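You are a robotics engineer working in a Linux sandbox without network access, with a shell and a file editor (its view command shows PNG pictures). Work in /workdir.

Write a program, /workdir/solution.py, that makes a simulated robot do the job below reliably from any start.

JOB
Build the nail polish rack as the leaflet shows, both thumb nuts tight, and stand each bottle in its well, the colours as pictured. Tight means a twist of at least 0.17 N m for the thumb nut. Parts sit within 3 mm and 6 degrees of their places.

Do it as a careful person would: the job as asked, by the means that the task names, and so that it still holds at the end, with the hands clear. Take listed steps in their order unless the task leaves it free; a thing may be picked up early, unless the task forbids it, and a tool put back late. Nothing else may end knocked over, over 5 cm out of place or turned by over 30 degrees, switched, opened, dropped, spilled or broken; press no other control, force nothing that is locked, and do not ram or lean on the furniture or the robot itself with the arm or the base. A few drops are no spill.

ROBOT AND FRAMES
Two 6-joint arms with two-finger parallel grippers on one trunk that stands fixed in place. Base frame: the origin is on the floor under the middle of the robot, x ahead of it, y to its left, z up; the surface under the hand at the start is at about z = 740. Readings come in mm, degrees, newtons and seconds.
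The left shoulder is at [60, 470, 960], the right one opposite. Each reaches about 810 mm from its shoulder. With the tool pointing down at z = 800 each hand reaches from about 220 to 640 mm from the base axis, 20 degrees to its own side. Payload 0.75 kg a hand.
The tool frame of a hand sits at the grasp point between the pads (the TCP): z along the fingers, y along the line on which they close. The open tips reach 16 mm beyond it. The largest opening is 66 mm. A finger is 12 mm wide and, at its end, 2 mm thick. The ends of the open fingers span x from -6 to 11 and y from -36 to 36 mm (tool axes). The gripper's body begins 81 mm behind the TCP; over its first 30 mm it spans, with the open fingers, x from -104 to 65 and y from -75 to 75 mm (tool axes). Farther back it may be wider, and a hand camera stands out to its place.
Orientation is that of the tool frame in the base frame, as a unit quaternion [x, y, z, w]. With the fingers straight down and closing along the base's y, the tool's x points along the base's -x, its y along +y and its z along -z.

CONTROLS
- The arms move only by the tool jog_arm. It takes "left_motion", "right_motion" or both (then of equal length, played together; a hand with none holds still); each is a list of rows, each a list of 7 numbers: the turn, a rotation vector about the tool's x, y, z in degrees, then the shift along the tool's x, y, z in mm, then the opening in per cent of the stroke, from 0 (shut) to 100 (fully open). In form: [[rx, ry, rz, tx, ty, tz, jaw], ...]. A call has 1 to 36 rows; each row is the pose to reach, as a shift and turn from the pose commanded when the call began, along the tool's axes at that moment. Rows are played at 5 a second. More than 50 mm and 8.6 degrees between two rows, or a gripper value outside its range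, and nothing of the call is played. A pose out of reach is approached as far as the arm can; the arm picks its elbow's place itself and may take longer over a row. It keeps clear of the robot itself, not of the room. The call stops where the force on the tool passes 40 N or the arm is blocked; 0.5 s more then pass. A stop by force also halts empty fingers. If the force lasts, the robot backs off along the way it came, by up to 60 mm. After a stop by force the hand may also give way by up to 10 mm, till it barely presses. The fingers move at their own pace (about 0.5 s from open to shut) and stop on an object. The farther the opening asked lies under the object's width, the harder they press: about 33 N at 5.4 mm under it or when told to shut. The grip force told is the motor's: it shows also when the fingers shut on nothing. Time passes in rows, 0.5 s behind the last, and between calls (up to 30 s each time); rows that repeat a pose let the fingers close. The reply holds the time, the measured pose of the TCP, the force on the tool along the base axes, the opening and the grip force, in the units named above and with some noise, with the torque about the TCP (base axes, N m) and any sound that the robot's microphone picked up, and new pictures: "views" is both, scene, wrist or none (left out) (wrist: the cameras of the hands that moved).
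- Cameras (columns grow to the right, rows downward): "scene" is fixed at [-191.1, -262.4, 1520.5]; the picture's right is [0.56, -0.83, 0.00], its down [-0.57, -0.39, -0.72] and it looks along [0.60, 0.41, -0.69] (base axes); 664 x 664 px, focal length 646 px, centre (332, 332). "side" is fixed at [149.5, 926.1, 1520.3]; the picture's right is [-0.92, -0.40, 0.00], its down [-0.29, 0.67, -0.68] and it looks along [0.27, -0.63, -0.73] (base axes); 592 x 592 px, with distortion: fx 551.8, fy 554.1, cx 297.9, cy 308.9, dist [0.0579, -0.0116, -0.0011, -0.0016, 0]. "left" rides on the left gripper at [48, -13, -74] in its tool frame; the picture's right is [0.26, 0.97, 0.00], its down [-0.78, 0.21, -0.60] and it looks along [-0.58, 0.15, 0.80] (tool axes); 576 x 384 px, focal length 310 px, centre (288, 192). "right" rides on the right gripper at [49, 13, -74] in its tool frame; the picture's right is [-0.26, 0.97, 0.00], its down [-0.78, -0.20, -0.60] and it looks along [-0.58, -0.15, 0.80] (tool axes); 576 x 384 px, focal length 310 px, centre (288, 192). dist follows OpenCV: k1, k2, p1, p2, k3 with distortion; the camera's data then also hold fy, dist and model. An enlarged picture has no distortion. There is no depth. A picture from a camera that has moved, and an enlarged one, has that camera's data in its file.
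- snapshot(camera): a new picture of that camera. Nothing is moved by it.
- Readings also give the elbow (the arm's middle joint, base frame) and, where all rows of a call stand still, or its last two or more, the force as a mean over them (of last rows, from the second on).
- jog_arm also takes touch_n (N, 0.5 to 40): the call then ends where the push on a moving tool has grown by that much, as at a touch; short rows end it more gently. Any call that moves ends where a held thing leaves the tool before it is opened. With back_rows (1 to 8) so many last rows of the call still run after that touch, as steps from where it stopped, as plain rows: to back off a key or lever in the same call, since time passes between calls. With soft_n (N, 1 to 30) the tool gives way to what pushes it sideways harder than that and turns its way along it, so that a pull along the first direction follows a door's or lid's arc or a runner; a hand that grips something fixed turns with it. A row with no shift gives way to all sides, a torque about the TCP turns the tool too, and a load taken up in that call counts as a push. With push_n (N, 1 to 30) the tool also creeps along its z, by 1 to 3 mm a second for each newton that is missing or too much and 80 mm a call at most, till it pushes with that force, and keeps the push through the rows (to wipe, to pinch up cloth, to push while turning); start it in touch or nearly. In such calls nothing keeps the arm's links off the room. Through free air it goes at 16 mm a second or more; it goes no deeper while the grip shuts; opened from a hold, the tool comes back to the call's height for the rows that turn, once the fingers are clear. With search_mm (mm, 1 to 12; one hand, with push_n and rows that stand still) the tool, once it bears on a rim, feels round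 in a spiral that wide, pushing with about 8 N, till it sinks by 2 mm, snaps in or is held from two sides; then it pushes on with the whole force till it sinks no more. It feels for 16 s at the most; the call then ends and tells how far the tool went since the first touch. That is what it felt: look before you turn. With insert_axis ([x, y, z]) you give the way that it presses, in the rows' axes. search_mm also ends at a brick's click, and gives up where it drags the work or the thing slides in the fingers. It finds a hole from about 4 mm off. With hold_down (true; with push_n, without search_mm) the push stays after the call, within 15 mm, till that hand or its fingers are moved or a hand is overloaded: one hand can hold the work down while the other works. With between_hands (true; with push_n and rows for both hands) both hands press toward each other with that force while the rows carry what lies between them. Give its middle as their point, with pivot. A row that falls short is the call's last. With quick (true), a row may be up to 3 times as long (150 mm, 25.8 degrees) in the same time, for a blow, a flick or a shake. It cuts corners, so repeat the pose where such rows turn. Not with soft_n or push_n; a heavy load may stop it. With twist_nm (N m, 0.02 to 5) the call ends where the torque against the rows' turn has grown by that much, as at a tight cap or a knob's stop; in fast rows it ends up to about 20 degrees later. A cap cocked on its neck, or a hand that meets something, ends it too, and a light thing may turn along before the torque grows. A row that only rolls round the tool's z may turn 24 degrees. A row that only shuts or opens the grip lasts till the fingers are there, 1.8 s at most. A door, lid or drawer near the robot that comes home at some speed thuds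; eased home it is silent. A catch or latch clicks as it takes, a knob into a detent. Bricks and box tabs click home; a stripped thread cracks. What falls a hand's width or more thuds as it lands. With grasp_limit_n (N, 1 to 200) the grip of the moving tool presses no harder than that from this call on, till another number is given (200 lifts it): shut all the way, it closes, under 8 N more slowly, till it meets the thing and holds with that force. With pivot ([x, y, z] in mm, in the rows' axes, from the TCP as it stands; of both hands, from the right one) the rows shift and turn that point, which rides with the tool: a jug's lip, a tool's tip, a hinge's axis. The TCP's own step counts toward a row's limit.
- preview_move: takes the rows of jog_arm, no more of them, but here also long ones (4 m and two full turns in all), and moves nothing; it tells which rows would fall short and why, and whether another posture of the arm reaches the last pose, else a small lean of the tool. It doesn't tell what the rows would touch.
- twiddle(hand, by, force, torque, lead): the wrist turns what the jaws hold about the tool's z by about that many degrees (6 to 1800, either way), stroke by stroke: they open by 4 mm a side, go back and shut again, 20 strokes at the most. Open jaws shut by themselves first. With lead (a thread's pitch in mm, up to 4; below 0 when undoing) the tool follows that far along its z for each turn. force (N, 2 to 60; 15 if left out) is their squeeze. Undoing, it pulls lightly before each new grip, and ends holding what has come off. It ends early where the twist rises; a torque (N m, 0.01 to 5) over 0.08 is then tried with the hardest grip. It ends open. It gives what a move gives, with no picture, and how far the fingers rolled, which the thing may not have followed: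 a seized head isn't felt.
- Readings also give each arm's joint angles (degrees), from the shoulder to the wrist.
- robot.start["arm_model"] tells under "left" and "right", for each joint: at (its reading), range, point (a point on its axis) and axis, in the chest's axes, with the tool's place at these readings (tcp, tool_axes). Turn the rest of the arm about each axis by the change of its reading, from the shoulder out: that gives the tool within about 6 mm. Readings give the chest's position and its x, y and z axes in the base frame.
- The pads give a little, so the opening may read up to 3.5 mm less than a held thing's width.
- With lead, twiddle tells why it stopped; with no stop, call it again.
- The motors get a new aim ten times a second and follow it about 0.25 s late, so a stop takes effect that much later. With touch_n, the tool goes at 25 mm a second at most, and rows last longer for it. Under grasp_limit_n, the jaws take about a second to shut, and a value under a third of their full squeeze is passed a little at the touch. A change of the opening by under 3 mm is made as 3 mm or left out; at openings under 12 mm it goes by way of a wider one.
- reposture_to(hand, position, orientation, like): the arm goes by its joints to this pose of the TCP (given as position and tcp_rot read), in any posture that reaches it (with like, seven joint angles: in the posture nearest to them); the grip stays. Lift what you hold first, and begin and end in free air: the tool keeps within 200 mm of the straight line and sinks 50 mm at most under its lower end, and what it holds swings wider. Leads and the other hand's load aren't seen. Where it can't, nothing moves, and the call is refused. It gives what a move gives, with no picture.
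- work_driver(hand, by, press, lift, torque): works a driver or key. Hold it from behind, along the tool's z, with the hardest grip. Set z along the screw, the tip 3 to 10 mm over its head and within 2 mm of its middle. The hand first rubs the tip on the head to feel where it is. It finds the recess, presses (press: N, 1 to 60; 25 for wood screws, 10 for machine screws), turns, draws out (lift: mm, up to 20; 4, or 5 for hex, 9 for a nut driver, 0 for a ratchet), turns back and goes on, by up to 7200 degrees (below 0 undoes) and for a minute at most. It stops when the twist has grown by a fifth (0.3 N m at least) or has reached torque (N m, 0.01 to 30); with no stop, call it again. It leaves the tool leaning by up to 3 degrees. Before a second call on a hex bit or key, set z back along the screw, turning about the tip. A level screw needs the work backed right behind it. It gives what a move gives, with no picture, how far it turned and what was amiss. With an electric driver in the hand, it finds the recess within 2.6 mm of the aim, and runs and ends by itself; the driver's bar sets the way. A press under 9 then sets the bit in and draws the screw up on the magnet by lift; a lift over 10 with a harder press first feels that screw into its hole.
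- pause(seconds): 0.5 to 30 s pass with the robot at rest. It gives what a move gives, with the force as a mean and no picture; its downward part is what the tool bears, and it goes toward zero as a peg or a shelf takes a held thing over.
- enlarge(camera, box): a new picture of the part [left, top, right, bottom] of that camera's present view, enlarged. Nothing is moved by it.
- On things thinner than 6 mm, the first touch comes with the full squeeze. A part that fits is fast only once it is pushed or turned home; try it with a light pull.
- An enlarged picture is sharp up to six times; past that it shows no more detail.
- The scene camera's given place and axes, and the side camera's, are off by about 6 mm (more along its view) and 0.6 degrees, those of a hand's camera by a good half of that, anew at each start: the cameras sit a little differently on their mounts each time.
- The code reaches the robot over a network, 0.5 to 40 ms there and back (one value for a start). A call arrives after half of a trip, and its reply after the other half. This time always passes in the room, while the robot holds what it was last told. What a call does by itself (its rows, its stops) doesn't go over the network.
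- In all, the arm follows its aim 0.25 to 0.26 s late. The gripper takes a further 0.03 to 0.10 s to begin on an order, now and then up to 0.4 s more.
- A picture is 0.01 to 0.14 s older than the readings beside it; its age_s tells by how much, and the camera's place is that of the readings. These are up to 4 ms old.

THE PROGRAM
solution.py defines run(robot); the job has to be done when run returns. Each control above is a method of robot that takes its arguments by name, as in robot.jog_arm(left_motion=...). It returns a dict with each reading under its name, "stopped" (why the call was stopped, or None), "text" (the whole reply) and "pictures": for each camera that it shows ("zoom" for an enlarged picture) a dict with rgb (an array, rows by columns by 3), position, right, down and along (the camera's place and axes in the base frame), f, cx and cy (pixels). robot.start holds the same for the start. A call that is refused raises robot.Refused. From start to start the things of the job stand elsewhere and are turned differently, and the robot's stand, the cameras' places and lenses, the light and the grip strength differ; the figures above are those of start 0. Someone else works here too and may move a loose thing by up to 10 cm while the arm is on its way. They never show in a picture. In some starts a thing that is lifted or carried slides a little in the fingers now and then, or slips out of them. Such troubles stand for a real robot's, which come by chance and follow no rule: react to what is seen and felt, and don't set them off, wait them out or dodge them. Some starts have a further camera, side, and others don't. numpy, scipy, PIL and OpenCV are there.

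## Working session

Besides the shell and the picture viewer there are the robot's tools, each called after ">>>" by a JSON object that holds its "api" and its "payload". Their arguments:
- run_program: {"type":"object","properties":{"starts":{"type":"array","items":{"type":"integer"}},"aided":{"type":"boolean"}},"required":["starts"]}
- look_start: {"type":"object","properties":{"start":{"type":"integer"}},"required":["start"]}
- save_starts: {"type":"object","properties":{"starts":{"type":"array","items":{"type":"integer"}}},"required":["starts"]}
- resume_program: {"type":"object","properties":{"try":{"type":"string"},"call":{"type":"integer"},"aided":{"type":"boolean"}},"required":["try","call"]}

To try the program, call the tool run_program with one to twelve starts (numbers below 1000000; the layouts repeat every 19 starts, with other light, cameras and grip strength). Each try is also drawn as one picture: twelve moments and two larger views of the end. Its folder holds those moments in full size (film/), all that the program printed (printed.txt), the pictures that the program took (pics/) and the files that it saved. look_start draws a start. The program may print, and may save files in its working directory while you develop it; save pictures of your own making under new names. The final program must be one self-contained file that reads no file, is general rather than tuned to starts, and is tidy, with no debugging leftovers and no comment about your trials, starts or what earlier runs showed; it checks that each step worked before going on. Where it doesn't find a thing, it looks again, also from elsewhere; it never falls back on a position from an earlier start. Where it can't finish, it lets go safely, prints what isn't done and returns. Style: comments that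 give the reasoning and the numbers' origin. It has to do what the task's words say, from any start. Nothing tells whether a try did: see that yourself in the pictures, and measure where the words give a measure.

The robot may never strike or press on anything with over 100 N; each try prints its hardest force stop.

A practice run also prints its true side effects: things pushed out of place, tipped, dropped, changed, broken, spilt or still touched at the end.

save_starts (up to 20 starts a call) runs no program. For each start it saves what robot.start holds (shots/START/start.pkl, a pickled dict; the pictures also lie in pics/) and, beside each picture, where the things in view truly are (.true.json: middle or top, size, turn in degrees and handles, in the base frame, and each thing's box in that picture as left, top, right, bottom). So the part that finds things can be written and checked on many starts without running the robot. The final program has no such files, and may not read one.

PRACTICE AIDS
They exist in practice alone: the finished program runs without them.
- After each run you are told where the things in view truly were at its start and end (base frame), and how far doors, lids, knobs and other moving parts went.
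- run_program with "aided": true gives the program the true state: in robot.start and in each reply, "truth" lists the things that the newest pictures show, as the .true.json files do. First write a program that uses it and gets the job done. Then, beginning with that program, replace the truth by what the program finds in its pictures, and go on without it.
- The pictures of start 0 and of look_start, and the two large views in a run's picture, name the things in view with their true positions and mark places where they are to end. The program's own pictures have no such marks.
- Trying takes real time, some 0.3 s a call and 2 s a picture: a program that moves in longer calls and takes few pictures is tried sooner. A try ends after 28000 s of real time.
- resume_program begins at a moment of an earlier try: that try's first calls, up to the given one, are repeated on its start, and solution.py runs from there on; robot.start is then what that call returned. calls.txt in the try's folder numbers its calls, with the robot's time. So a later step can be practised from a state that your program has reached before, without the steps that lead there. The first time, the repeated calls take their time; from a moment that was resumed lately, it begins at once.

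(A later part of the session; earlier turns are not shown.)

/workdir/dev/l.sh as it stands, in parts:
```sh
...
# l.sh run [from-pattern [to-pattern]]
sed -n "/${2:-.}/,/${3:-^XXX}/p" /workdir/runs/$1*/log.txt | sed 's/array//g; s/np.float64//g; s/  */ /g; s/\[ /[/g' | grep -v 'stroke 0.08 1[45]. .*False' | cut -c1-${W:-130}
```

```bash
cd /workdir; grep -n -B45 -A45 "missed the nut" runs/037_start96/log.txt | sed 's/array//g; s/np.float64//g; s/  */ /g; s/\[ /[/g' | cut -c1-170
```

```text
22-entered tier [-1.2 0.3 9.8 0.3 0.5 -0.3] -5.2 [-1.2, 1.9, -0.3]
23-home -0.1 [-0.6, 1.6, 15.8]
24-misfit tier 0.99 135 [0.3 -0.2 -0.6 -0.1 -0.1 -0.2]
25-[109c 227s] ==== 3 tier
26-[109c 227s] pick left tier 0 [366.6 374.3]
27- grip 0.96 129 [-0.2 0.1 0.5 -0.2 -0.2 0.1]
28- grip 0.99 132 [0. 0. -0. -0.1 0. 0. ]
29-entered tier [-0.3 1.3 22.2 0.8 0.7 -0.2] -5.3 [-1.0, 0.8, 0.8]
30-home 0.4 [1.7, 1.0, 15.2]
31-misfit tier 0.99 121 [0.3 0.1 -0.6 -0.1 0. -0. ]
32-[128c 257s] ==== 4 thumb nut
33-[128c 257s] pick left thumb nut 0 [263.9 228. ]
34- grip 0.88 44 [-0.4 0.2 -0.4 0.1 0.6 -0. ]
35- grip 0.9 45 [0.1 -0. -0.1 -0. 0.2 0. ]
36-entered thumb nut [-0. 0.8 6.5 0.7 0.6 0.2] -4.3 [-2.0, 1.6, 3.7]
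37-stroke 0.08 149 [-0.04, 0.09, 0.07] 
38-stroke 0.08 150 [0.01, -0.07, 0.03] 
39-stroke 0.08 150 [-0.02, 0.04, 0.04] 
40-stroke 0.08 150 [-0.16, -0.04, 0.03] 
41-stroke 0.08 150 [-0.05, -0.01, 0.09] 
42-stroke 0.08 150 [-0.01, 0.0, 0.01] 
43-stroke 0.08 65 [-0.09, -0.03, -0.15] stopped in row 13 (left hand): the torqu
44-stroke 0.25 -80 [-0.1, 0.09, 0.1] 
45-stroke 0.08 -139 [0.08, -0.08, -0.12] stopped in row 3 (left hand): the torque
46-stroke 0.24 -118 [-0.1, -0.01, 0.0] stopped in row 18 (left hand): the torqu
47-misfit thumb nut 0.88 51 [0.3 0.5 0.7 -1.4 0.2 -0. ]
48-[195c 401s] ==== 5 thumb nut
49-[195c 401s] pick left thumb nut 0 [317.5 245.4]
50- grip 0.92 45 [0.5 0. -0.6 0.1 1.3 -0. ]
51- grip 0.96 47 [0.1 0. -0.1 -0.1 0.1 0. ]
52-entered thumb nut [-0.2 0.1 6.4 0.5 0.6 0.1] -4.4 [-4.1, 2.2, 1.3]
53-stroke 0.08 150 [0.11, 0.12, 0.07] 
54-stroke 0.08 150 [-0.15, -0.15, 0.01] 
55-stroke 0.08 150 [0.02, -0.05, 0.01] 
56-stroke 0.08 150 [0.16, -0.05, 0.02] 
57-stroke 0.08 150 [-0.09, 0.06, 0.02] 
58-stroke 0.08 150 [-0.07, -0.02, 0.07] 
59-stroke 0.08 74 [0.0, 0.03, -0.14] stopped in row 14 (left hand): the torqu
60-stroke 0.25 -81 [-0.01, 0.0, 0.06] 
61-stroke 0.08 -148 [-0.05, -0.01, -0.15] stopped in row 2 (left hand): the torque
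62-stroke 0.24 -124 [-0.01, -0.09, 0.0] stopped in row 14 (left hand): the held 
63-stroke 0.08 -148 [0.01, 0.1, -0.23] stopped in row 2 (left hand): the torque
64-stroke 0.23 -131 [0.0, 0.03, 0.01] stopped in row 10 (left hand): the held 
65-stroke 0.08 -133 [0.02, 0.11, -0.01] stopped in row 3 (left hand): the torque
66-stroke 0.22 -128 [0.0, 0.09, 0.01] stopped in row 12 (left hand): the held 
67:584 s: the fingers have missed the nut
68-misfit thumb nut 0.92 54 [0.5 0.2 0.4 -0.3 0.5 -0. ]
69-stroke 0.08 -147 [0.02, -0.01, -0.19] stopped in row 2 (left hand): the torque
70-stroke 0.25 -142 [-0.04, 0.04, -0.07] stopped in row 6 (left hand): the torque
71-misfit thumb nut 0.85 51 [0.5 0.4 0.4 -0.7 0.6 -0. ]
72-[327c 624s] ==== 6 blue bottle
73-[327c 624s] pick left blue bottle 10 [321.6 -66. ]
74- grip 0.9 72 [0.5 -0.6 -1.8 0.8 0. -0.2]
75- grip 0.92 61 [0. -0.1 0. 0.1 0. -0. ]
76-entered blue bottle [-0.6 0.3 4.4 0.4 0.8 -0. ] -5.6 [-0.6, 1.4, 0.6]
77-home 0.2 [-0.1, 0.0, 16.7]
78-misfit blue bottle 0.89 84 [1.5 -0.4 1.1 -0.5 -0.3 0. ]
79-[344c 649s] ==== 7 purple bottle
80-[344c 649s] pick right purple bottle 0 [300.4 -193.4]
81-[351c 682s] put_down right [270. -27.5]
82- grip 0.87 69 [0. 0.1 0.6 -0.3 0.4 0. ]
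83-[358c 694s] pick left purple bottle 0 [271.8 -24.1]
84- grip 0.96 73 [-0. -0.7 -0.5 1.1 0.6 0. ]
85- grip 0.91 58 [0.4 -0.2 0.5 0.2 0.7 -0. ]
86-entered purple bottle [-0.5 0.7 3.2 0.9 1. 0.1] -6.8 [0.2, 0.3, 1.2]
87-home -1.3 [5.3, -3.0, 2.4]
88-misfit purple bottle 0.92 87 [0.8 0.8 2.5 -0.5 -0.3 -0. ]
89-[376c 732s] ==== 8 black bottle
90-[376c 732s] pick right black bottle 0 [251.3 -372. ]
91-[383c 746s] put_down right [267.5 -25. ]
92- grip 0.75 59 [-0.4 0.3 0.4 -0.5 -0.2 0. ]
93-[390c 759s] pick left black bottle 0 [267.8 -23. ]
94- grip 0.82 62 [0.3 -0.2 -0.1 0.7 0.8 -0. ]
95- grip 0.91 59 [0.1 -0.2 0.4 0.3 0.4 -0. ]
96-entered black bottle [-0.9 -0. 6.5 0.2 1. 0.1] -3.5 [-3.1, 2.9, 2.1]
97-home -1.7 [6.7, -4.2, 2.6]
98-misfit black bottle 0.92 85 [0.2 0.6 -1.2 -0.1 1.1 -0. ]
99-[409c 797s] ==== 9 orange bottle
100-[409c 797s] pick right orange bottle 0 [389.2 -151.1]
101-[416c 832s] put_down right [325. -35.]
102- grip 0.8 61 [0.5 0.2 0.6 -0.4 0.2 0. ]
103-[423c 844s] pick left orange bottle 0 [324.5 -34.2]
104- grip 0.81 62 [0.1 -0.4 -1.2 0.5 -0.3 -0. ]
105- grip 0.95 61 [0.4 0. 0.9 0.1 1. -0. ]
106-entered orange bottle [-0.6 1.3 3.3 1.4 0.9 0.1] -6.7 [-1.8, 3.1, -0.5]
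107-home -0.3 [3.0, -3.2, 3.0]
108-misfit orange bottle 0.86 80 [0.1 -0.4 0.8 0.1 0.5 0. ]
109-[441c 879s] ==== 10 yellow bottle
110-[441c 879s] pick right yellow bottle 10 [507.4 -72.6]
111-[448c 910s] put_down right [325. -35.]
112- grip 0.9 71 [-0.5 0.7 0.2 -0.9 0.1 0.2]
```

```bash
cd /workdir; grep -n -B25 -A35 "missed the nut" runs/037_start107/log.txt | sed 's/array//g; s/np.float64//g; s/  */ /g; s/\[ /[/g' | cut -c1-170
```

```text
54-stroke 0.08 -140 [-0.13, -0.03, -0.1] stopped in row 3 (left hand): the torque
55-stroke 0.24 -132 [0.05, 0.05, -0.01] stopped in row 10 (left hand): the torqu
56-misfit thumb nut 0.81 46 [-0.4 0.4 0.1 -0.3 0.1 0. ]
57-[254c 472s] ==== 5 thumb nut
58-[254c 472s] pick left thumb nut -10 [518.8 100.2]
59-[267c 493s] put_down left [235. 75.]
60- grip 0.94 46 [-0.2 0.1 -0.3 0. -0.1 0. ]
61-[274c 507s] pick right thumb nut 0 [235.5 74.9]
62- grip 0.96 48 [0.1 0. -0.5 0.3 1.2 -0. ]
63- grip 0.92 45 [0.3 -0. -0.5 -0. 0.4 0. ]
64-entered thumb nut [1.7 -0.2 12.3 -0.9 0.2 0. ] 1.5 [-2.7, -5.4, 5.7]
65- grip 0.92 45 [-0.2 -0.2 0.4 0.1 -0. -0. ]
66- grip 0.94 46 [0.1 0.1 -0.3 0. -0.2 -0. ]
67-entered thumb nut [-0.6 -0.4 7.2 -0.3 0.5 0. ] -3.6 [-3.3, -3.0, 3.5]
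68-stroke 0.08 150 [0.13, -0.08, 0.06] 
69-stroke 0.08 150 [-0.07, 0.02, 0.03] 
70-stroke 0.08 150 [0.09, 0.0, -0.02] 
71-stroke 0.08 150 [0.08, -0.15, 0.07] 
72-stroke 0.08 151 [0.02, -0.14, 0.08] 
73-stroke 0.08 150 [-0.04, -0.05, 0.02] 
74-stroke 0.08 69 [-0.07, 0.03, -0.1] stopped in row 13 (right hand): the torq
75-stroke 0.25 -80 [-0.01, -0.01, -0.02] 
76-stroke 0.08 -147 [0.03, 0.0, -0.06] stopped in row 2 (right hand): the torqu
77-stroke 0.24 -80 [-0.03, -0.01, 0.03] 
78-stroke 0.08 -147 [0.24, 0.0, -0.07] stopped in row 2 (right hand): the torqu
79:688 s: the fingers have missed the nut
80-misfit thumb nut 0.86 51 [-0.4 0.3 0.7 -0.4 0.1 -0. ]
81-stroke 0.08 -148 [0.06, -0.05, -0.16] stopped in row 2 (right hand): the torqu
82-stroke 0.25 -103 [-0.1, 0.12, -0.01] stopped in row 26 (right hand): the torq
83-misfit thumb nut 0.88 44 [-2.1 0.6 -1.4 1.5 -1.1 -0. ]
84-[393c 732s] ==== 6 blue bottle
85-[393c 732s] pick right blue bottle 20 [456.7 -306.6]
86- grip 0.83 69 [0.3 0.3 -2.7 -0.3 -0.1 0.1]
87- grip 0.84 70 [-1.5 -0.2 0.2 0.2 -1.8 -0.1]
88-entered blue bottle [0.6 2. 11.4 1.4 -1.1 -0.2] 1.4 [-4.7, -6.1, 4.4]
89- grip 0.82 68 [-0. -0.1 0.2 0.1 0.2 -0. ]
90- grip 0.89 59 [0.1 0.2 0.2 -0.2 0.2 0.1]
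91-entered blue bottle [-1.5 -2. 1.8 -0.8 0.9 -0.1] -8.2 [-2.1, -4.1, -1.2]
92-home 1.2 [5.4, 6.9, 2.6]
93-misfit blue bottle 0.92 88 [-0.1 0. 2.6 0.5 -1.1 -0. ]
94-[425c 782s] ==== 7 purple bottle
95-[425c 782s] pick right purple bottle 20 [685.3 -287.1]
96-788 s: the purple bottle is not where it was
97-[428c 790s] find_lost ['purple bottle']
98-[430c 793s] pick right purple bottle 20 [684.4 -286.8]
99- grip 0.82 68 [0.8 -0.5 -4.6 0.7 0.1 -0.3]
100- grip 0.86 61 [1.1 0.2 -0.2 -0.2 1.4 0.1]
101-entered purple bottle [-1.3 -1.8 2.2 -1.7 1.1 0. ] -7.8 [-2.6, -4.5, 0.6]
102-home 1.6 [2.6, 5.2, 1.1]
103-misfit purple bottle 0.9 62 [0.2 -0.5 2.5 0.7 -1.2 -0. ]
104-[450c 829s] ==== 8 black bottle
105-[450c 829s] pick right black bottle 0 [467.6 -149.4]
106- grip 0.88 67 [0.5 0.3 -1.2 -0.5 0.5 0. ]
107- grip 0.9 56 [0.1 0.1 0.3 -0.2 0.2 0. ]
108-entered black bottle [-0.8 -1.3 4.1 -1. 0.4 0.1] -5.9 [1.1, 0.3, 2.0]
109-home -0.2 [3.4, 6.0, 2.8]
110-misfit black bottle 0.98 92 [-0.6 -0.7 2.1 -0. -0.8 0. ]
111-[467c 853s] ==== 9 orange bottle
112-[467c 853s] pick right orange bottle 20 [237.7 -206.6]
113- grip 0.85 69 [0.2 -0.7 -1.6 0.6 -0.3 -0.2]
114- grip 0.92 61 [0.7 -0. 0.3 0. 1.3 -0. ]
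```

```bash
cd /workdir; ls runs/037_start96 | head -20; cat src/30_fitting.py src/40_find.py
```

```text
calls.txt
film
film.png
log.pkl
log.txt
pics
printed.txt
s_0.pkl
s_1.pkl
s_10.pkl
s_11.pkl
s_12.pkl
s_13.pkl
s_14.pkl
s_2.pkl
s_3.pkl
s_4.pkl
s_5.pkl
s_6.pkl
s_7.pkl


# ---------------------------------------------------- fitting shapes to pictures

def finger_hulls(opening):
    """Convex pieces of both fingers (blade and knuckle), as corners in the tool frame."""
    blade = ((16.3, -2.5, 7.5, 0, 2.5), (-34, -20.5, 18, 5, 23.5), (-60, -30, 23, 7.5, 26))
    knuckle = ((-33, 0, 23, 5, 26), (-44, 0, 28, 5, 28), (-60, 0, 28, 7, 28))
    return [np.array([(x, s * (opening / 2 + y), z) for z, x0, x1, y0, y1 in piece
                      for x in (x0, x1) for y in (y0, y1)])
            for s in (-1, 1) for piece in (blade, knuckle)]


def finger_shape(opening):
    """The straight outlines of the fingers, as measured in the hand cameras' pictures."""
    edges = []
    for s in (-1, 1):
        y = s * opening / 2
        edges += [line((-2.3, y, 16), (7.25, y, 16), -s * Y, Z, step=1.2),
                  line((-2.3, y, 16), (-20.35, y + s * 4.95, -34), -s * Y, -X, step=2.5),
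                  line((7.25, y + s * 2.4, 16), (14.67, y + s * 17.52, -20), X, s * Y, step=2)]
    return Shape(edges, [block(0, 0, 0, 0, 0, 0)])


class Shot:
    """A picture and the believed pose T of its camera."""

    def __init__(self, picture, T):
        self.rgb, self.T = np.asarray(picture['rgb']), T
        self.f = picture['f']
        self.centre = np.array([picture['cx'], picture['cy']]) - 0.5  # to pixel indices
        self.fine = cv2.GaussianBlur(self.rgb.astype(np.float32), (0, 0), 0.8)
        self.fine *= 150 / np.percentile(self.fine[::4, ::4, 1], 85)  # evens out the exposure
        self.cover([])

    @property
    def eye(self):
        return self.T[:3, 3]

    def tones(self):
        """Logarithms of the colours against the table's, which is the commonest light grey."""
        pixels = self.fine[::3, ::3][self.free[::3, ::3] > 0] + 1
        greyness = pixels.max(1) / pixels.min(1)
        grey = pixels[greyness <= max(1.35, np.percentile(greyness, 10))]
        table = np.median(grey[grey[:, 1] >= np.median(grey[:, 1])], 0)
        return np.log(self.fine / table + 0.03).astype(np.float32)

    def seen_from(self, T):
        """The same picture with its camera's pose given in the frame T."""
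        other = copy.copy(self)
        other.T = inv(T) @ self.T
        return other

    def project(self, points):
        p = (points - self.eye) @ self.T[:3, :3]
        return p[..., :2] / np.maximum(p[..., 2:], 5.0) * self.f + self.centre

    def cover(self, hulls):
        """Leaves out the picture's border, and what these convex things take of it with 2 pixels to spare."""
        self.free = np.pad(np.ones(np.subtract(self.rgb.shape[:2], 4), np.uint8), 2)
        for points in hulls:
            hull = cv2.convexHull(np.round(self.project(points)).astype(np.int32))
            cv2.fillConvexPoly(self.free, hull, 0)
            cv2.polylines(self.free, [hull], True, 0, 4)

    def read(self, image, uv):
        """Values of an image at sub-pixel places; zero outside."""
        grid = uv.reshape(len(uv), -1, 2).astype(np.float32)
        return cv2.remap(image, grid, None, cv2.INTER_LINEAR).reshape(uv.shape[:-1] + image.shape[2:])

    def sees(self, points):
        return self.read(self.free, self.project(points)) > 0

    def across(self, E):
        """Pixels of edge points and their normals in the picture, towards the second face."""
        uv = self.project(E[:, :3])
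        t = unit(self.project(E[:, :3] + 0.1 * E[:, 3:6]) - uv)
        n = np.c_[-t[:, 1], t[:, 0]]
        side = ((self.project(E[:, :3] + 0.1 * E[:, 9:12]) - uv) * n).sum(1)
        return uv, np.where(side[:, None] < 0, -n, n)

    def visible(self, shape, T, others=()):
        E = shape.edges(T, self.eye)
        E = E[self.sees(E[:, :3])] if len(E) else E
        # Own solids are shrunk so that they don't hide their own edges; others
        # are grown by the doubt about their place.
        return E[~hidden(E[:, :3], self.eye, moved(T, shape.solids), -0.7)
                 & ~hidden(E[:, :3], self.eye, others, 1.2)]

    def find_edges(self, E, reach):
        """For each edge point the offset (pixels) and the strength of the best step near it."""
        uv, n = self.across(E)
        s = np.arange(-reach - 1, reach + 1.01, 0.5)
        rays = uv[:, None] + s[:, None] * n[:, None]
        along = np.c_[-n[:, 1], n[:, 0]][:, None]
        profile = sum(self.read(self.fine, rays + k * along) for k in (-1.2, 0, 1.2)) / 3
        step = step_strength(profile[:, 2:] - profile[:, :-2], E[:, 12:] > 0)
        s = s[1:-1]
        peak = (step[:, 1:-1] >= step[:, :-2]) & (step[:, 1:-1] >= step[:, 2:])
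        # The root keeps a faint near edge from losing to a strong one farther off.
        merit = peak * np.sqrt(np.maximum(step[:, 1:-1] - 1.5, 0)) * np.exp(-(s[1:-1] / reach) ** 2)
        k, i = merit.argmax(1) + 1, np.arange(len(E))
        a, b, c = step[i, k - 1], step[i, k], step[i, k + 1]
        offset = s[k] + 0.25 * np.clip((a - c) / np.minimum(a - 2 * b + c, -1e-3), -1, 1)
        return uv, n, offset, b * (merit.max(1) > 0) * (self.read(self.free, uv + offset[:, None] * n) > 0)

    def slopes(self, blur, gloss=1):
        """The picture's gradients, without highlights narrower than `gloss` pixels."""
        soft = cv2.GaussianBlur(cv2.morphologyEx(self.fine, cv2.MORPH_OPEN, np.ones((gloss, gloss))), (0, 0), blur)
        return [cv2.Sobel(soft, cv2.CV_32F, *d, scale=blur / 8) * self.free[..., None] for d in ((1, 0), (0, 1))]

    def agreement(self, E, slopes, uv, most=10):
        """How well the edge points lie on steps of their direction, for each column of trial pixels."""
        n = self.across(E)[1]
        gx, gy = (self.read(slope, uv) for slope in slopes)
        nx, ny = n[:, :1, None], n[:, 1:, None]
        step = step_strength(gx * nx + gy * ny, E[:, 12:] > 0) - np.linalg.norm(gy * nx - gx * ny, axis=2)
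        return np.clip(step, 0, most).mean(0)

    def best_shift(self, E, reach):
        """The shift (pixels) that suits the most edge points."""
        blur = max(1.0, reach / 16)
        s = np.arange(-reach, reach + 0.1, blur)
        shifts = np.stack(np.meshgrid(s, s), -1).reshape(-1, 2)
        score = self.agreement(E, self.slopes(blur), self.project(E[:, :3])[:, None] + shifts)
        return shifts[np.argmax(score * (1 - 0.15 * (shifts ** 2).sum(1) / reach ** 2))]


def step_strength(change, is_rim):
    return np.where(is_rim, -change.sum(-1) / math.sqrt(3), np.sqrt((change ** 2).sum(-1)))


class Fit:
    """A fitted pose T, the picture's information on it, and the share, number and contrast of the edges found."""

    def __init__(self, T, info=np.zeros((6, 6)), share=0.0, count=0, contrast=0.0):
        self.T, self.info, self.share, self.count, self.contrast = T, info, share, count, contrast

    def good(self, share=0.55, count=25):
        return self.share >= share and self.count >= count


def fit(shot, shape, prior, doubt, others=(), search=0.0, start=None):
    """Fits a shape's pose to a picture.

    `doubt` holds the six standard deviations of the prior pose, along the axes
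    of the picture's frame. `search` (mm) first tries shifts up to that far.
    """
    T = prior if start is None else start
    stiffness = np.diag(1 / np.asarray(doubt, float) ** 2)
    result = Fit(T)
    for stage, reach in enumerate((5,) * (2 + int(search // 7)) + (4, 3, 2.5, 2, 2)):
        E = shot.visible(shape, T, others)
        if len(E) < 8:
            return Fit(prior)
        uv, n, offset, strength = shot.find_edges(E, reach)
        weight = np.clip(strength / 8, 0, 1)
        p = (E[:, :3] - shot.eye) @ shot.T[:3, :3]
        if stage == 0 and search:
            some = E[::max(1, len(E) // 160)]
            offset = n @ shot.best_shift(some, search * shot.f / np.median(p[:, 2]))
            weight = np.ones(len(E))
        g = shot.f / p[:, 2:] * np.c_[n, -(n * p[:, :2]).sum(1) / p[:, 2]] @ shot.T[:3, :3].T
        J = np.c_[g, np.radians(np.cross(E[:, :3] - T[:3, 3], g))]
        pull, v = stiffness @ gap(prior, T), np.zeros(6)
        for k in range(5):
            miss = offset - J @ v
            # Neighbouring points share their errors, so each counts as 1 px of noise.
            w = weight / (1 + (miss / (reach / 4)) ** 2) if k or stage else weight
            info = J.T @ (J * w[:, None])
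            v = np.linalg.solve(info + stiffness, J.T @ (w * offset) + pull)
        T = nudge(T, v)
        found = (np.abs(offset - J @ v) < 1.0) & (strength > 3.5)
        result = Fit(T, info, found.mean(), int(found.sum()), np.mean(found * np.minimum(strength, 40)))
    return result


# ---------------------------------------------------------- finding things

# Standard deviations of a pose before a picture refines it (mm, then degrees).
LOOSE = (8, 8, 0.4, 0.2, 0.2, 5)        # a thing lying on the table
KNOWN = (2, 2, 1.2, 0.4, 0.4, 1)        # one that has just been measured
ASKEW = (6, 6, 6, 10, 10, 5)            # a part that has missed its seat, or leans on something
UNCALIBRATED = (20, 20, 12, 4, 4, 5)    # anything, before the joint offsets are known

# Maps of the table cover all that the arms can reach.
CELL = 2.5
GRID = np.stack(np.meshgrid(np.arange(150, 870, CELL), np.arange(-680, 860, CELL), indexing='ij'), -1)

# Each polish's tones as the hand cameras see them: red over green, blue over green, brightest.
POLISH = {'blue': (-0.25, 0.46, -0.4), 'purple': (0.31, 0.59, -0.43), 'black': (0, 0, -1.2),
          'orange': (0.57, -0.42, -0.16), 'yellow': (0.1, -0.77, -0.12), 'green': (-0.52, -0.36, -0.58),
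          'red': (0.82, 0.05, -0.38), 'pink': (0.36, 0.12, -0.2), 'white': (0, -0.02, -0.23)}


def wooden(shot):
    r, g, b = cv2.split(shot.tones)
    return np.clip((g - b - 0.15) / 0.2, 0, 1) * np.clip(2 - np.abs(r - g - 0.24) / 0.09, 0, 1)


def dark(shot):
    return np.clip((-0.35 - shot.tones.max(2)) / 0.3, 0, 1) * (1 - wooden(shot))


def busy(shot):
    """How much the picture changes at each pixel; this shows even a white bottle on the grey table."""
    slopes = [cv2.Sobel(shot.tones, cv2.CV_32F, *d, scale=1 / 8) for d in ((1, 0), (0, 1))]
    change = np.sqrt((slopes[0] ** 2 + slopes[1] ** 2).max(2))
    return np.clip((change - 0.01) / 0.03, 0, 1) * cv2.erode(shot.free, np.ones((7, 7)))


def striking(shot):
    """As `busy`, but with the inside of all that is coloured or dark."""
    r, g, b = cv2.split(shot.tones)
    return np.maximum(busy(shot), np.clip(np.maximum(np.abs(r - g) + np.abs(b - g) - 0.12, -0.5 - g) / 0.2, 0, 1))


def brightness(shot):
    return shot.tones[..., 1].copy()


def from_above(shots, likeness, z):
    """A map of what the steepest views see at the height z, and where any view sees it."""
    points, total, weights = np.dstack([GRID, np.full(GRID.shape[:2], z)]), 0, 0
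    for shot in shots:
        uv = shot.project(points)
        weight = shot.read(shot.free, uv) * unit(shot.eye - points)[..., 2] ** 8
        total, weights = total + weight * shot.read(likeness(shot), uv), weights + weight
    return (total / (weights + 1e-5)).astype(np.float32), weights > 1e-4


def distances(solids, z, cells=GRID):
    """A map of the distance from the solids at the height z."""
    points = np.dstack([cells, np.full(cells.shape[:2], z)])
    return clearance(points.reshape(-1, 3), solids).reshape(cells.shape[:2])


def footprint_cells(shape):
    """A square of map cells about the origin that holds the shape, however it lies."""
    n = math.ceil(max(size(T[:3, 3]) + size(half) for T, half, _ in shape.solids) / CELL) + 7
    s = np.arange(-n, n + 1) * CELL
    return np.stack(np.meshgrid(s, s, indexing='ij'), -1)


def guesses(shots, shape, rest, likeness, allowed):
    """Poses, best first, where a map shows the likeness inside the shape's outline and none around it.

    `rest` is the way that the shape lies on a floor at the origin.
    """
    solids = moved(rest, shape.solids)
    z, is_round = solids[0][0][2, 3], shape in (NUT, BOTTLE) and abs(rest[2, 2]) > 0.99
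    seen = from_above(shots, likeness, TABLE + (2 if shape is BOTTLE and is_round else 1) * z)[0]
    yaws, scores = [0] if is_round else range(0, 180 if shape in (BASE, TIER, HOLDER) else 360, 6), []
    for yaw in yaws:
        d = distances(moved(frame(yaw=yaw), solids), z, footprint_cells(shape))
        inside, around = d < 0, (d > 4) & (d < 16)
        scores.append(cv2.filter2D(seen, -1, inside / inside.sum() - around / around.sum()))
    score, which = np.max(scores, 0) * allowed, np.argmax(scores, 0)
    peaks = np.argwhere((score > 0.12) & (score == cv2.dilate(score, np.ones((13, 13)))))
    return [frame((*GRID[i, j], TABLE), yaw=yaws[which[i, j]]) @ rest
            for i, j in sorted(peaks, key=lambda peak: -score[tuple(peak)])]


def best_views(shots, shape, T, others, n=3):
    """The pictures that show most of a shape, and largest. Beyond 650 mm a small part fits any blotch."""
    shots = [shot for shot in shots if size(shot.eye - T[:3, 3]) < 650]
    shown = [len(shot.visible(shape, T, others)) / max(1, len(shape.edges(T, shot.eye))) for shot in shots]
    order = np.argsort([-part ** 2 / size(shot.eye - T[:3, 3]) for part, shot in zip(shown, shots)])[:n]
    return [shots[k] for k in order if shown[k] > max(0.3, 0.6 * shown[order[0]])]


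def best_turn(shots, shape, T, others):
    """A map shows where a fallen part lies, but hardly which way. Returns the pose near T whose edges agree
    best with the pictures; several are asked, as a highlight looks like an edge but moves with the camera."""
    views = best_views(shots, shape, T, others)

    def search(poses, yaws, shifts, blur):
        slopes, options = [view.slopes(blur, 7) for view in views], []
        shifts = np.array(list(itertools.product(shifts, shifts, [0])))
        for start, yaw in itertools.product(poses, yaws):
            middle = put(start, shape.height / 2 * Z)
            turned, score = frame(middle, yaw=yaw) @ frame(-middle) @ start, np.zeros(len(shifts))
            for view, slope in zip(views, slopes):
                E = view.visible(shape, turned, others)
                if len(E) > 24:
                    E = E[::1 + len(E) // 60]
                    score += view.agreement(E, slope, view.project(E[:, None, :3] + shifts), 22)
            options.append((score.max(), frame(shifts[score.argmax()]) @ turned))
        return [pose for _, pose in sorted(options, key=lambda option: -option[0])]

    rough = search([T], range(0, 360, 9), np.arange(-21, 22, 3), 2.0)
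    return search([T, *rough[:3]], np.arange(-9, 10, 2), np.arange(-6, 7), 1.0)[0]


def confirm(shots, shape, T, others, doubt=LOOSE, search=14):
    """Fits a guess in its best views. Something unknown may hide it in some, so the best two fits count."""
    views = best_views(shots, shape, T, others, 4)
    tries = [(fit(view, shape, T, doubt, others, search), view) for view in views[:2]]
    first, view = max(tries, key=lambda attempt: attempt[0].share * attempt[0].count, default=(Fit(T), None))
    if not first.good(0.45, 20):
        return Fit(T)
    near = doubt if doubt is UNCALIBRATED else KNOWN
    fits = [first] + [fit(other, shape, first.T, near, others, 2 * near[0]) for other in views if other is not view]
    fits = sorted((found for found in fits if found.good(0, 12)), key=lambda found: -found.share)[:2]
    share = np.mean([found.share for found in fits]) - 0.05 * (len(fits) == 1)
    return Fit(first.T, first.info, share, sum(found.count for found in fits))


def polish_seen(shots, T, others):
    """The tones of the bottle at T, from the half of its body that mirrors the least light."""
    body = put(T, np.vstack([circle((0, 0, z), r, n=16)[:, :3]
                             for z, r in ((40.3, 10), (38.5, 12.2), (30, 14.7), (20, 14.7), (10, 14.7))]))
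    samples = []
    for shot in best_views(shots, BOTTLE, T, others):
        unseen = hidden(body, shot.eye, moved(T, BOTTLE.solids), -0.3) | hidden(body, shot.eye, others, 2)
        seen = body[~unseen & shot.sees(body)]
        samples += list(shot.read(shot.tones, shot.project(seen))) if len(seen) else []
    if len(samples) < 6:
        return np.full(3, np.nan)
    tones = np.array(samples)
    r, g, b = np.median(tones[tones.min(1) <= np.median(tones.min(1))], 0)
    return np.array([r - g, b - g, max(r, g, b)])


def rise_map(shots, solids, axis):
    """How much lighter the table gets along an axis of the map, away from the known things."""
    light, seen = from_above(shots, brightness, TABLE)
    usable = cv2.erode((seen & (distances(solids, TABLE + 8) > 12)).astype(np.uint8), np.ones((7, 7)))
    return np.clip(np.roll(light, -2, axis) - np.roll(light, 1, axis), -0.15, 0.15) * usable


def best_line(image, xs, length):
    """The line across the table, between two distances, along which a map is largest; its x points away."""
    best, middle = (-np.inf, None), GRID.mean((0, 1))
    for yaw in np.arange(-18, 18.1, 0.75):
        places = (GRID - middle) @ turn(2, yaw)[:2, :2].T + middle
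        index = ((places - GRID[0, 0]) / CELL).astype(np.float32)
        score = cv2.blur(cv2.remap(image, index[..., 1], index[..., 0], cv2.INTER_LINEAR), (round(length / CELL), 1))
        score[(places[..., 0] < xs[0]) | (places[..., 0] > xs[1]) | (np.abs(places[..., 1]) > 900 - length * 0.7)] = -np.inf
        if score.max() > best[0]:
            best = score.max(), frame((*places[np.unravel_index(score.argmax(), score.shape)], TABLE), yaw=yaw)
    return best[1]


def find_table(shots, base):
    """The table as a tall solid. It is lighter than the floor before it and at both its ends."""
    solids = moved(base, BASE.solids)
    edge = best_line(rise_map(shots, solids, 0), (150, base[0, 3] - 50), 1000)
    ahead = (GRID[:, 0, 0] > edge[0, 3] + 30) & (GRID[:, 0, 0] < edge[0, 3] + 400)
    rise, ys = rise_map(shots, solids, 1)[ahead].mean(0), GRID[0, :, 1]
    rise = cv2.blur(rise[:, None], (1, 3))[:, 0]
    middle = max(np.arange(-200, 300, CELL), key=lambda y: np.interp(y - TABLE_WIDTH / 2, ys, rise, 0, 0)
                 - np.interp(y + TABLE_WIDTH / 2, ys, rise, 0, 0)) - edge[1, 3]
    return moved(edge, [block(0, 900, middle - TABLE_WIDTH / 2, middle + TABLE_WIDTH / 2, -1e3, 1e3)])


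def find_leaflet(shots, base, solids):
    """The leaflet's foot is a thin shadow with the white margin beyond it."""
    return best_line(rise_map(shots, solids, 0), (base[0, 3] + 60, 860), 420)
```

```bash
cd /workdir; cat src/60_world.py src/65_looking.py
```

```text
# --------------------------------------------------------- what lies where

# The robot's own stand and the two arms' feet, generously.
ROBOT = [block(-300, 175, -420, 420, 600, 830)] + [post(60, y, 115, 600, 900) for y in (-470, 470)]


@dataclasses.dataclass(eq=False)
class Step:
    name: str
    shape: Shape
    seat: np.ndarray


# The leaflet's steps 2 to 8: what goes where in the base's frame. Its rows of bottles
# are read from left to right in the picture "from above".
LOWER_TIER = frame((0, SLOT_Y - PIN_Y, SLOT_FLOOR + STEP_LOW))
TOP_TIER = frame((0, SLOT_Y + PIN_Y, SLOT_FLOOR + STEP_HIGH))
ROWS = ((raised(TOP_TIER, TIER_TOP), ('blue', 'purple', 'black')),
        (raised(LOWER_TIER, TIER_TOP), ('orange', 'yellow', 'green')),
        (frame((0, FRONT_Y, BASE_TOP)), ('red', 'pink', 'white')))
STEPS = ([Step('side', SIDE, frame((x, SLOT_Y, SLOT_FLOOR))) for x in (-SLOT_X, SLOT_X)]
         + [Step('tier', TIER, seat) for seat in (LOWER_TIER, TOP_TIER)]
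         + [Step('thumb nut', NUT, TOP_TIER @ frame((x, 0, TIER_TOP))) for x in (-SLOT_X, SLOT_X)]
         + [Step(f'{colour} bottle', BOTTLE, row @ frame((x, 0, -WELL_DEPTH)))
            for row, colours in ROWS for x, colour in zip(COLUMNS, colours)])


class Thing:
    def __init__(self, name, shape):
        self.name, self.shape = name, shape
        self.T = None     # its pose, when it was last seen
        self.lost = True  # it isn't known where it is now
        self.seat = None  # its pose in the base's frame, once it is built in

    def found(self, T):
        self.T, self.lost = T, False

    @property
    def solids(self):
        return moved(self.T, self.shape.solids)

    @property
    def is_round(self):
        return self.shape in (NUT, BOTTLE)


@functools.cache
def outline_balls(shape):
    """Small balls along the edges of a shape's solids, in its own frame."""
    points = []
    for T, half, is_round in shape.solids:
        if is_round:
            ring = circle((0, 0, 0), half[0], n=8)[:, :3]
        else:
            ring = rectangle(-half[0], half[0], -half[1], half[1], 0, step=14)[:, :3]
        points += [put(T, ring + s * half[2] * Z) for s in (-1, 0, 1)]
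    return np.c_[np.vstack(points), np.ones(sum(map(len, points)))]


class World:
    """The things, the pictures that keep track of them, and the arms' calibration."""

    def __init__(self, robot):
        self.robot, self.last = robot, robot.start
        self.arms = [Arm(self, hand) for hand in HANDS]
        self.left, self.right = self.arms
        self.base, self.holder, self.leaflet = Thing('base', BASE), Thing('holder', HOLDER), Thing('leaflet', LEAFLET)
        self.parts = [Thing(step.name, step.shape) for step in STEPS]
        self.things = [self.base, self.holder, self.leaflet] + self.parts
        self.table = None
        self.sightings = []
        self.landmarks = []
        self.touched = True  # the rack may have shifted since it was last seen

    def call(self, name, **arguments):
        try:
            reply = getattr(self.robot, name)(**arguments)
        except self.robot.Refused as refusal:
            raise Trouble(f'{name} was refused: {refusal}') from refusal
        if 'left_position' in reply:
            self.last = reply
        return reply

    def solids(self, *without):
        """Everything on the table but these and what the hands hold."""
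        gone = [*without, *(arm.load for arm in self.arms)]
        return [s for thing in self.things if not thing.lost and thing not in gone for s in thing.solids]

    def in_the_way(self, *without):
        """The solids that may hide something in a picture."""
        held = [s for arm in self.arms if arm.load and arm.load not in without
                for s in moved(arm.pose @ arm.grip, arm.load.shape.solids)]
        return self.solids(*without) + held

    # ---- calibration

    def note(self, shot, landmark, found):
        """Keeps a fit of a landmark (None: the hand's own fingers) for the calibration."""
        # Beyond the picture's own doubt, the arm's model is good to 0.2 mm and 0.08 degrees.
        doubt = np.linalg.inv(found.info + 1e-3 * np.eye(6)) + np.diag([0.2] * 3 + [0.08] * 3) ** 2
        self.sightings.append((shot.arm, shot.joints, landmark, inv(shot.T) @ found.T, np.linalg.inv(doubt)))

    def note_fingers(self, shot):
        """The camera may sit a centimetre off along its view. From there the faint ribs on the
        fingers would fit too, so the fit with the most contrast is taken: that of their outline."""
        shot.cover([])
        shape, doubt = finger_shape(shot.opening), (3, 3, 4, 0.4, 0.4, 0.4)
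        starts = [fit(shot, shape, shot.tool, doubt, search=10, start=frame(d * shot.T[:3, 2]) @ shot.tool).T
                  for d in range(-15, 16, 5)]
        found = max((fit(shot, shape, shot.tool, doubt, start=T) for T in starts), key=lambda found: found.contrast)
        if found.good(0.75, 60):
            self.note(shot, None, found)
        shot.arm.redate(shot)

    def calibrate(self):
        """Finds the joint offsets, camera mounts and landmark poses that explain all sightings."""
        n = 24 + 3 * len(self.landmarks)
        # The offsets reach some degrees at the wrist; the mounts' doubt is given with the task.
        doubt = np.r_[np.tile([1.5, 1, 1, 3, 3, 3, 3, 3, 4, 0.35, 0.35, 0.35], 2), np.full(n - 24, 50)]
        for outlier in (100, 20, 8, 5, 5):  # in standard deviations
            x = [np.r_[arm.offsets, gap(arm.mount, arm.given_mount)] for arm in self.arms]
            info, pull = np.diag(1 / doubt ** 2), -np.r_[x[0], x[1], np.zeros(n - 24)] / doubt ** 2
            for arm, q, landmark, seen, weight in self.sightings:
                tool, k = tool_at(arm.hand, q + arm.offsets), 12 * self.arms.index(arm)
                camera, J = tool @ arm.mount, np.zeros((6, n))
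                T = camera @ seen
                J[:, k + 6:k + 12] = np.kron(np.eye(2), tool[:3, :3])
                J[:3, k + 9:k + 12] = np.radians(np.cross(tool[:3, :3].T, T[:3, 3] - camera[:3, 3])).T
                if landmark is not None:
                    J[:, k:k + 6] = jacobian(arm.hand, q + arm.offsets, T[:3, 3])
                    J[[0, 1, 5], 24 + 3 * landmark + np.arange(3)] = -1
                miss = gap(T, tool if landmark is None else self.landmarks[landmark])
                weight = weight / (1 + miss @ weight @ miss / outlier ** 2)
                info += J.T @ weight @ J
                pull -= J.T @ weight @ miss
            step = np.linalg.solve(info, pull)
            for arm, v in zip(self.arms, step[:24].reshape(2, 12)):
                arm.offsets, arm.mount = arm.offsets + v[:6], nudge(arm.mount, v[6:])
            self.landmarks = [nudge(T, [a, b, 0, 0, 0, c]) for T, (a, b, c) in zip(self.landmarks, step[24:].reshape(-1, 3))]

    @property
    def built(self):
        return [part for part in self.parts if part.seat is not None]

    @property
    def loose(self):
        return [part for part in self.parts if part.seat is None and all(arm.load is not part for arm in self.arms)]

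    @property
    def rack(self):
        """The shape of the wooden parts built so far, and the things that it is made of."""
        parts = [part for part in self.built if not part.is_round]
        return joined([(BASE, np.eye(4))] + [(part.shape, part.seat) for part in parts]), [self.base, *parts]

    def move_rack(self, T):
        self.base.found(T)
        for part in self.built:
            part.T = T @ part.seat

    def see_rack(self, shot, search=5, doubt=KNOWN):
        """Measures the rack as far as it is built; each such sight also betters the calibration."""
        shape, parts = self.rack
        others = self.in_the_way(*parts)
        found = fit(shot, shape, self.base.T, doubt, others, search)
        if not (found.good(0.65, 40) or doubt is KNOWN and (found.good(0.55, 25) or found.good(0.8, 12))):
            return False
        if self.touched or doubt is KNOWN and apart(found.T, self.base.T) > 2.5:
            self.landmarks.append(upright(found.T, TABLE))
            self.touched = False
        self.note(shot, len(self.landmarks) - 1, found)
        self.calibrate()
        self.move_rack(self.landmarks[-1])
        shot.arm.redate(shot)
        return True

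    # ---- planning moves

    def room(self, arm, q, opening, solids, grip=None):
        """The least clearance of the arm, and of its load held with `grip`, from the solids."""
        balls = arm.balls(q, opening)
        if grip is not None:
            load = outline_balls(arm.load.shape)
            balls = np.vstack([balls, np.c_[put(tool_at(arm.hand, q) @ grip, load[:, :3]), load[:, 3]]])
        lo, hi = balls[:, :3].min(0) - 90, balls[:, :3].max(0) + 90
        near = [s for s in solids + ROBOT if size(s[0][:3, 3] - np.clip(s[0][:3, 3], lo, hi)) < size(s[1])]
        return (clearance(balls[:, :3], near) - balls[:, 3]).min()

    def climb(self, arm, q, z, step=25):
        """Joint angles from q up to the height z, and whether they keep the hand's attitude. The way is straight
        and leans towards the shoulder as far as the reach needs; failing that, the shoulder alone swings up."""
        start = tool_at(arm.hand, q)
        inward = unit(np.r_[SHOULDER[arm.hand][:2] - start[:2, 3], 0])
        for shift in (0, 10, 20, 35, 50, 70, 100, -20, -50):
            top = frame(np.r_[start[:2, 3], max(z, start[2, 3])] + shift * inward, start[:3, :3])
            if arm.reach(top, slack=3) is not None:
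                with contextlib.suppress(Trouble):
                    return [q] + arm.line(top, step, start), True
        path = [q]
        while tool_at(arm.hand, path[-1])[2, 3] < z and path[-1][1] > -45:
            path.append(path[-1] - (0, step / 10, 0, 0, 0, 0))
        return path, False

    def rise(self, arm, z, step=10, hold=3):
        """Takes a hand up from what it may still touch."""
        path = self.climb(arm, arm.joints, z, step)[0]
        arm.follow(path[1:] or path, hold, free=False)

    def travel(self, arm, goal, hold=2):
        """Goes up, across and down to the goal, no higher than it takes to pass over everything."""
        first, last, solids, best = arm.joints, arm.reach(goal, slack=6), self.solids(), (-math.inf,)
        if last is None:
            raise Trouble('the way is out of reach')
        opening = arm.opening if arm.load else max(arm.opening, arm.jaw)
        for z in np.arange(max(arm.pose[2, 3], goal[2, 3]), 1120, 25):
            (up, straight_up), (back, straight_down) = self.climb(arm, first, z), self.climb(arm, last, z)
            qa, qb = up[-1], back[-1]
            poses = [tool_at(arm.hand, q) for q in np.linspace(qa, qb, 5)]
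            length = sum(size(gap(A, B)[:3]) for A, B in itertools.pairwise(poses))
            speed = 30 if arm.load else 42  # mm a row
            rows = math.ceil(max(length / speed, size(gap(poses[0], poses[-1])[3:]) / 8, np.abs(qb - qa).max() / 9, 1))
            across = list(np.linspace(qa, qb, rows + 1))
            unplanned = across + up[2:] * (not straight_up) + back[2:] * (not straight_down)
            room = min(self.room(arm, q, opening, solids, arm.grip) for q in unplanned)
            if room > best[0] + (2 if straight_up and straight_down else 10):
                best = room, up, across, back[::-1]
            # The joints lag unevenly, which bends a fast move by up to some 15 mm.
            if best[0] > (22 if rows > 2 else 8):
                break
        if best[0] < 4:
            raise Trouble('there is no free way')
        _, up, across, descent = best
        # A row is spent at each corner, so that it isn't cut.
        path = up[1:] + across[:1] if size(up[0] - up[-1]) > 0.2 else []
        path += across[1:] + (descent if size(descent[0] - descent[-1]) > 0.2 else [])
        arm.follow(path, hold)

    def park(self, arm):
        """Tucks an arm away on its own side, above everything."""
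        s = SENSE[arm.hand]
        goal = frame((330, -s * 540, 1030), down(-s * 15))
        if size(gap(goal, arm.pose)[:3]) > 60:
            self.travel(arm, goal, hold=0)

    def go(self, arm, goal):
        """Travels to where a picture is to be taken, with the other arm out of the way."""
        self.park(self.right if arm is self.left else self.left)
        self.travel(arm, goal, hold=3)


# ------------------------------------------------------------------ looking

# Places of the hand (distance and direction from its shoulder) whose pictures cover the table.
TOUR = {'left': ((330, -55), (470, -50), (470, -22), (470, 8), (330, 22), (330, -18)),
        'right': ((330, 18), (470, 20), (470, 48), (330, 55))}
# The ways in which a part can lie on the table, and what sets it off from the table.
STANDING, ON_RIM, UPSIDE_DOWN = np.eye(4), frame((-9, 0, 12.3), turn(1, 90)), frame(NUT_TOP * Z, turn(1, 180))
RESTS = {TIER: ([STANDING], wooden),
         SIDE: ([STANDING, frame((-40, 0, 6), turn(1, 90)), frame((40, 0, 6), turn(1, -90))], wooden),
         BOTTLE: ([STANDING, frame((-30, 0, 14.5), turn(1, 90))], busy),
         NUT: ([STANDING, UPSIDE_DOWN, ON_RIM], wooden)}


class Looking(World):
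    def look(self, arm, point, z, swing=0, tilts=(-25, -10, 0, 10, 20, 30, 40)):
        """A picture of a point from the height z, with the first tilt that can be had; or None."""
        for tilt in tilts:
            R = down(azimuth(arm.hand, point) + swing, tilt)
            camera = frame(R=R) @ arm.mount
            ray = unit(camera[:3, 2] - 0.15 * camera[:3, 1])  # just clear of the fingertips
            T = frame(point + ray * (z + camera[2, 3] - point[2]) / ray[2] - camera[:3, 3], R)
            q = arm.reach(T)
            if q is not None and self.room(arm, q, FULL_OPENING, self.solids(), arm.grip) > 20:
                arm.jaw = arm.jaw if arm.load else FULL_OPENING
                self.go(arm, T)
                return arm.shot()
        return None

    def tour(self, swing=0):
        """Pictures of the whole table, looking down as steeply as the wrists allow."""
        shots = []
        for arm in (self.right, self.left):
            for distance, direction in TOUR[arm.hand]:
                place = SHOULDER[arm.hand] + turn(2, direction + swing / 3) @ (distance, 0, 70)
                poses = [frame(place, down(direction + swing, tilt)) for tilt in range(-25, 1, 5)]
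                arm.jaw = arm.jaw if arm.load else FULL_OPENING
                self.go(arm, next(T for T in poses if arm.reach(T) is not None))
                shots.append(arm.shot())
        return shots

    def study_rack(self, arm, doubt=KNOWN):
        """Looks at the rack with the wrist bent in several ways, which brings out the joints' offsets."""
        shots, seen, up = [], 0, 45 if self.built else 0
        for swing, tilts, z in ((0, (-10, 0, 10, 20, 30), 1000), (50, (0, 10, 20, 30), 950), (0, (25, 35), 930),
                                (-50, (0, 10, 20, 30), 950), (10, (-10, 0, 10, 20, 30), 915),
                                (25, (10, 20, 30), 980), (-25, (10, 20, 30), 980)):
            shot = self.look(arm, self.base.T[:3, 3] + up * Z, z + up, swing, tilts) if seen < 5 else None
            if shot:
                shots.append(shot)
                self.note_fingers(shot)
                seen += self.see_rack(shot, doubt[0] * 1.5 + 3, doubt)
        if seen < 3:
            self.base.lost = True
            raise Trouble('the rack is not where it was')
        arm.practised = True
        return shots

    def find_rack(self, shots, doubt):
        shape, parts = self.rack
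        others, allowed = self.solids(*parts), distances(self.table, TABLE) < 0 if self.table else 1
        fits = [confirm(shots, shape, guess @ frame(yaw=angle), others, doubt, 30)
                for guess in guesses(shots, BASE, STANDING, wooden, allowed)[:2] for angle in (0, 180)]
        best = max(fits, key=lambda found: found.share, default=Fit(None))
        if best.good(0.7, 100):
            self.move_rack(upright(best.T, TABLE))
            self.touched = True

    def find_holder(self, shots):
        loaded, others = joined([(HOLDER, STANDING)] + [(SIDE, T) for T in IN_HOLDER]), self.solids()
        allowed = (distances(self.table, TABLE) < -20) & (distances(others, TABLE + 8) > 30)
        fits = [confirm(shots, loaded, guess @ frame(yaw=angle), others, search=35)
                for guess in guesses(shots, HOLDER, STANDING, dark, allowed)[:3] for angle in range(0, 360, 90)]
        best = max(fits, key=lambda found: found.share, default=Fit(None))
        if best.good(0.68, 100):
            self.holder.found(upright(best.T, TABLE))
            for side, T in zip([part for part in self.parts if part.shape is SIDE], IN_HOLDER):
                side.found(self.holder.T @ T)

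    def candidates(self, shots, shape, rest, count, may_lean):
        """Fits of a shape that lies in the way `rest`: the convincing ones that don't overlap."""
        others, rolls = self.solids() + ROBOT, shape is BOTTLE and rest is not STANDING
        taken = self.solids(self.holder) + ROBOT if shape is SIDE else others
        # The table's near edge may lie in the robot's shadow, and seem farther off than it is.
        allowed = (distances(self.table, TABLE) < 10) & (distances(taken, TABLE + 8) > 6)
        poses = guesses(shots, shape, rest, striking if rolls else RESTS[shape][1], allowed)[:count]
        if rest is STANDING:
            poses += [self.base.T @ step.seat for step in STEPS if step.shape is shape and self.built]
            poses += [self.holder.T @ T for T in IN_HOLDER if shape is SIDE and not self.holder.lost]
        elif rest is not UPSIDE_DOWN:
            poses = [best_turn(shots, shape, T, others) for T in poses[:20]]
        fits = [confirm(shots, shape, T, others, search=0 if rolls else 14) for T in poses]
        for k, T in enumerate(poses[:5] if may_lean else ()):
            leaning = confirm(shots, shape, T, others, ASKEW)
            if leaning.good(max(0.7, fits[k].share + 0.08), 60):
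                fits[k] = leaning
        chosen = []
        for found in sorted(fits, key=lambda found: -found.share):
            # The chrome cap of a lying bottle mirrors the table, and hardly shows against it.
            convincing = found.good(0.62, 50) if rolls else found.good(0.65, 30)
            if convincing and clearance(put(found.T, shape.solids[0][0][None, :3, 3]), taken)[0] > 4:
                chosen.append(found)
                taken = taken + moved(found.T, shape.solids)
        return chosen

    def find_parts(self, shots, shape):
        """Looks in the pictures for the lost parts of one shape."""
        for rest in RESTS[shape][0]:
            missing = [part for part in self.parts if part.lost and part.shape is shape]
            if not missing:
                return
            may_lean = shape in (SIDE, TIER) and missing[0].T is not None
            fits = self.candidates(shots, shape, rest, 36 + 3 * len(missing), may_lean)
            cost = np.zeros((len(fits), len(missing)))
            if shape is BOTTLE:
                tones, others = [POLISH[part.name.split()[0]] for part in missing], self.solids() + ROBOT
                for k, found in enumerate(fits):
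                    cost[k] = np.nan_to_num(np.linalg.norm(polish_seen(shots, found.T, others) - tones, axis=1), nan=1)
            shares = np.array([found.share for found in fits])[:, None]
            for k, j in zip(*linear_sum_assignment(np.minimum(cost, 0.6) - shares)):
                T = fits[k].T
                if cost[k, j] < 0.45:
                    missing[j].found(T if leans(T) else frame(T[:3, 3], turn(2, yaw_of(T @ inv(rest))) @ rest[:3, :3]))

    def survey(self):
        """Finds the base, calibrates both arms on it, and then finds the table and all that is on it."""
        shots = self.tour(35 if self.sightings else 0)
        for shot in shots:
            self.note_fingers(shot)
        self.find_rack(shots, UNCALIBRATED)
        if self.base.lost:
            raise Trouble('the base is not to be seen')
        for arm in self.arms:
            for shot in best_views([shot for shot in shots if shot.arm is arm], BASE, self.base.T, (), 2):
                arm.redate(shot)
                self.see_rack(shot, 40, UNCALIBRATED)
            shots += self.study_rack(arm, UNCALIBRATED)
        for shot in shots:
            shot.arm.redate(shot)
        self.table = find_table(shots, self.base.T)
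        self.find_holder(shots)
        self.find_parts(shots, TIER)
        self.leaflet.found(find_leaflet(shots, self.base.T, self.solids()))
        for shape in (BOTTLE, NUT):
            self.find_parts(shots, shape)

    def find_lost(self):
        """Looks for what is lost: around its last place from three sides, then all over the table, twice."""
        shots = []
        for swing in (0, 45, -45, -30, 35):
            lost = [thing for thing in [self.base, *self.parts] if thing.lost]
            if not lost:
                return
            if swing % 45:
                shots += self.tour(swing)
            elif lost[0].T is not None:
                point = np.r_[lost[0].T[:2, 3], TABLE]
                arm = min(self.arms, key=lambda arm: stretch(arm.hand, point) + 300 * bool(arm.load))
                shots += filter(None, [self.look(arm, point, 1000, swing)])
                for shot in shots[-1:] if not self.base.lost else ():
                    self.check_around(shot)  # what has fallen may have knocked over its neighbours
            if shots and self.base.lost:
                self.find_rack(shots, LOOSE)
            if shots and self.holder.lost:
                self.find_holder(shots)
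            for shape in RESTS if shots and not self.base.lost else ():
                self.find_parts(shots, shape)
        lost = [thing.name for thing in [self.base, *self.parts] if thing.lost]
        if lost:
            raise Trouble(f'not to be seen: {", ".join(lost)}')

    def measure(self, shot, part, search=10):
        """Refines the pose of a part that lies loose; False if it isn't there."""
        others = self.in_the_way(part)
        doubt = ASKEW if leans(part.T) else LOOSE
        found = max((fit(shot, part.shape, part.T, doubt, others, reach) for reach in (search, 0)),
                    key=lambda found: found.share)
        if part.shape is NUT and abs(part.T[2, 2]) > 0.9:  # from afar a nut looks much the same either way up
            turned = fit(shot, NUT, part.T @ UPSIDE_DOWN, LOOSE, others, search)
            if turned.good(max(0.6, found.share + 0.1), 20):
                part.found(frame(turned.T[:3, 3], (part.T @ UPSIDE_DOWN)[:3, :3]))
                raise Trouble('the nut lies the other way up')
        if not found.good(0.6 if lean_of(part.T) < 45 else 0.5, 20):
            return False
        shift = gap(found.T, part.T) * (1, 1, 1, 0, 0, not (part.is_round and lean_of(part.T) < 5))
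        part.found(found.T if doubt is ASKEW else nudge(part.T, shift))
        return True

    def check_around(self, shot, *without):
        """Notices loose parts that have gone from where this picture should show them well."""
        for part in self.loose:
            if part.lost or part in without or size(part.T[:3, 3] - shot.eye) > 400:
                continue
            others = self.in_the_way(part)
            if len(shot.visible(part.shape, part.T, others)) > 0.6 * len(part.shape.edges(part.T, shot.eye)):
                part.lost = fit(shot, part.shape, part.T, LOOSE, others, 8).share < 0.4
```

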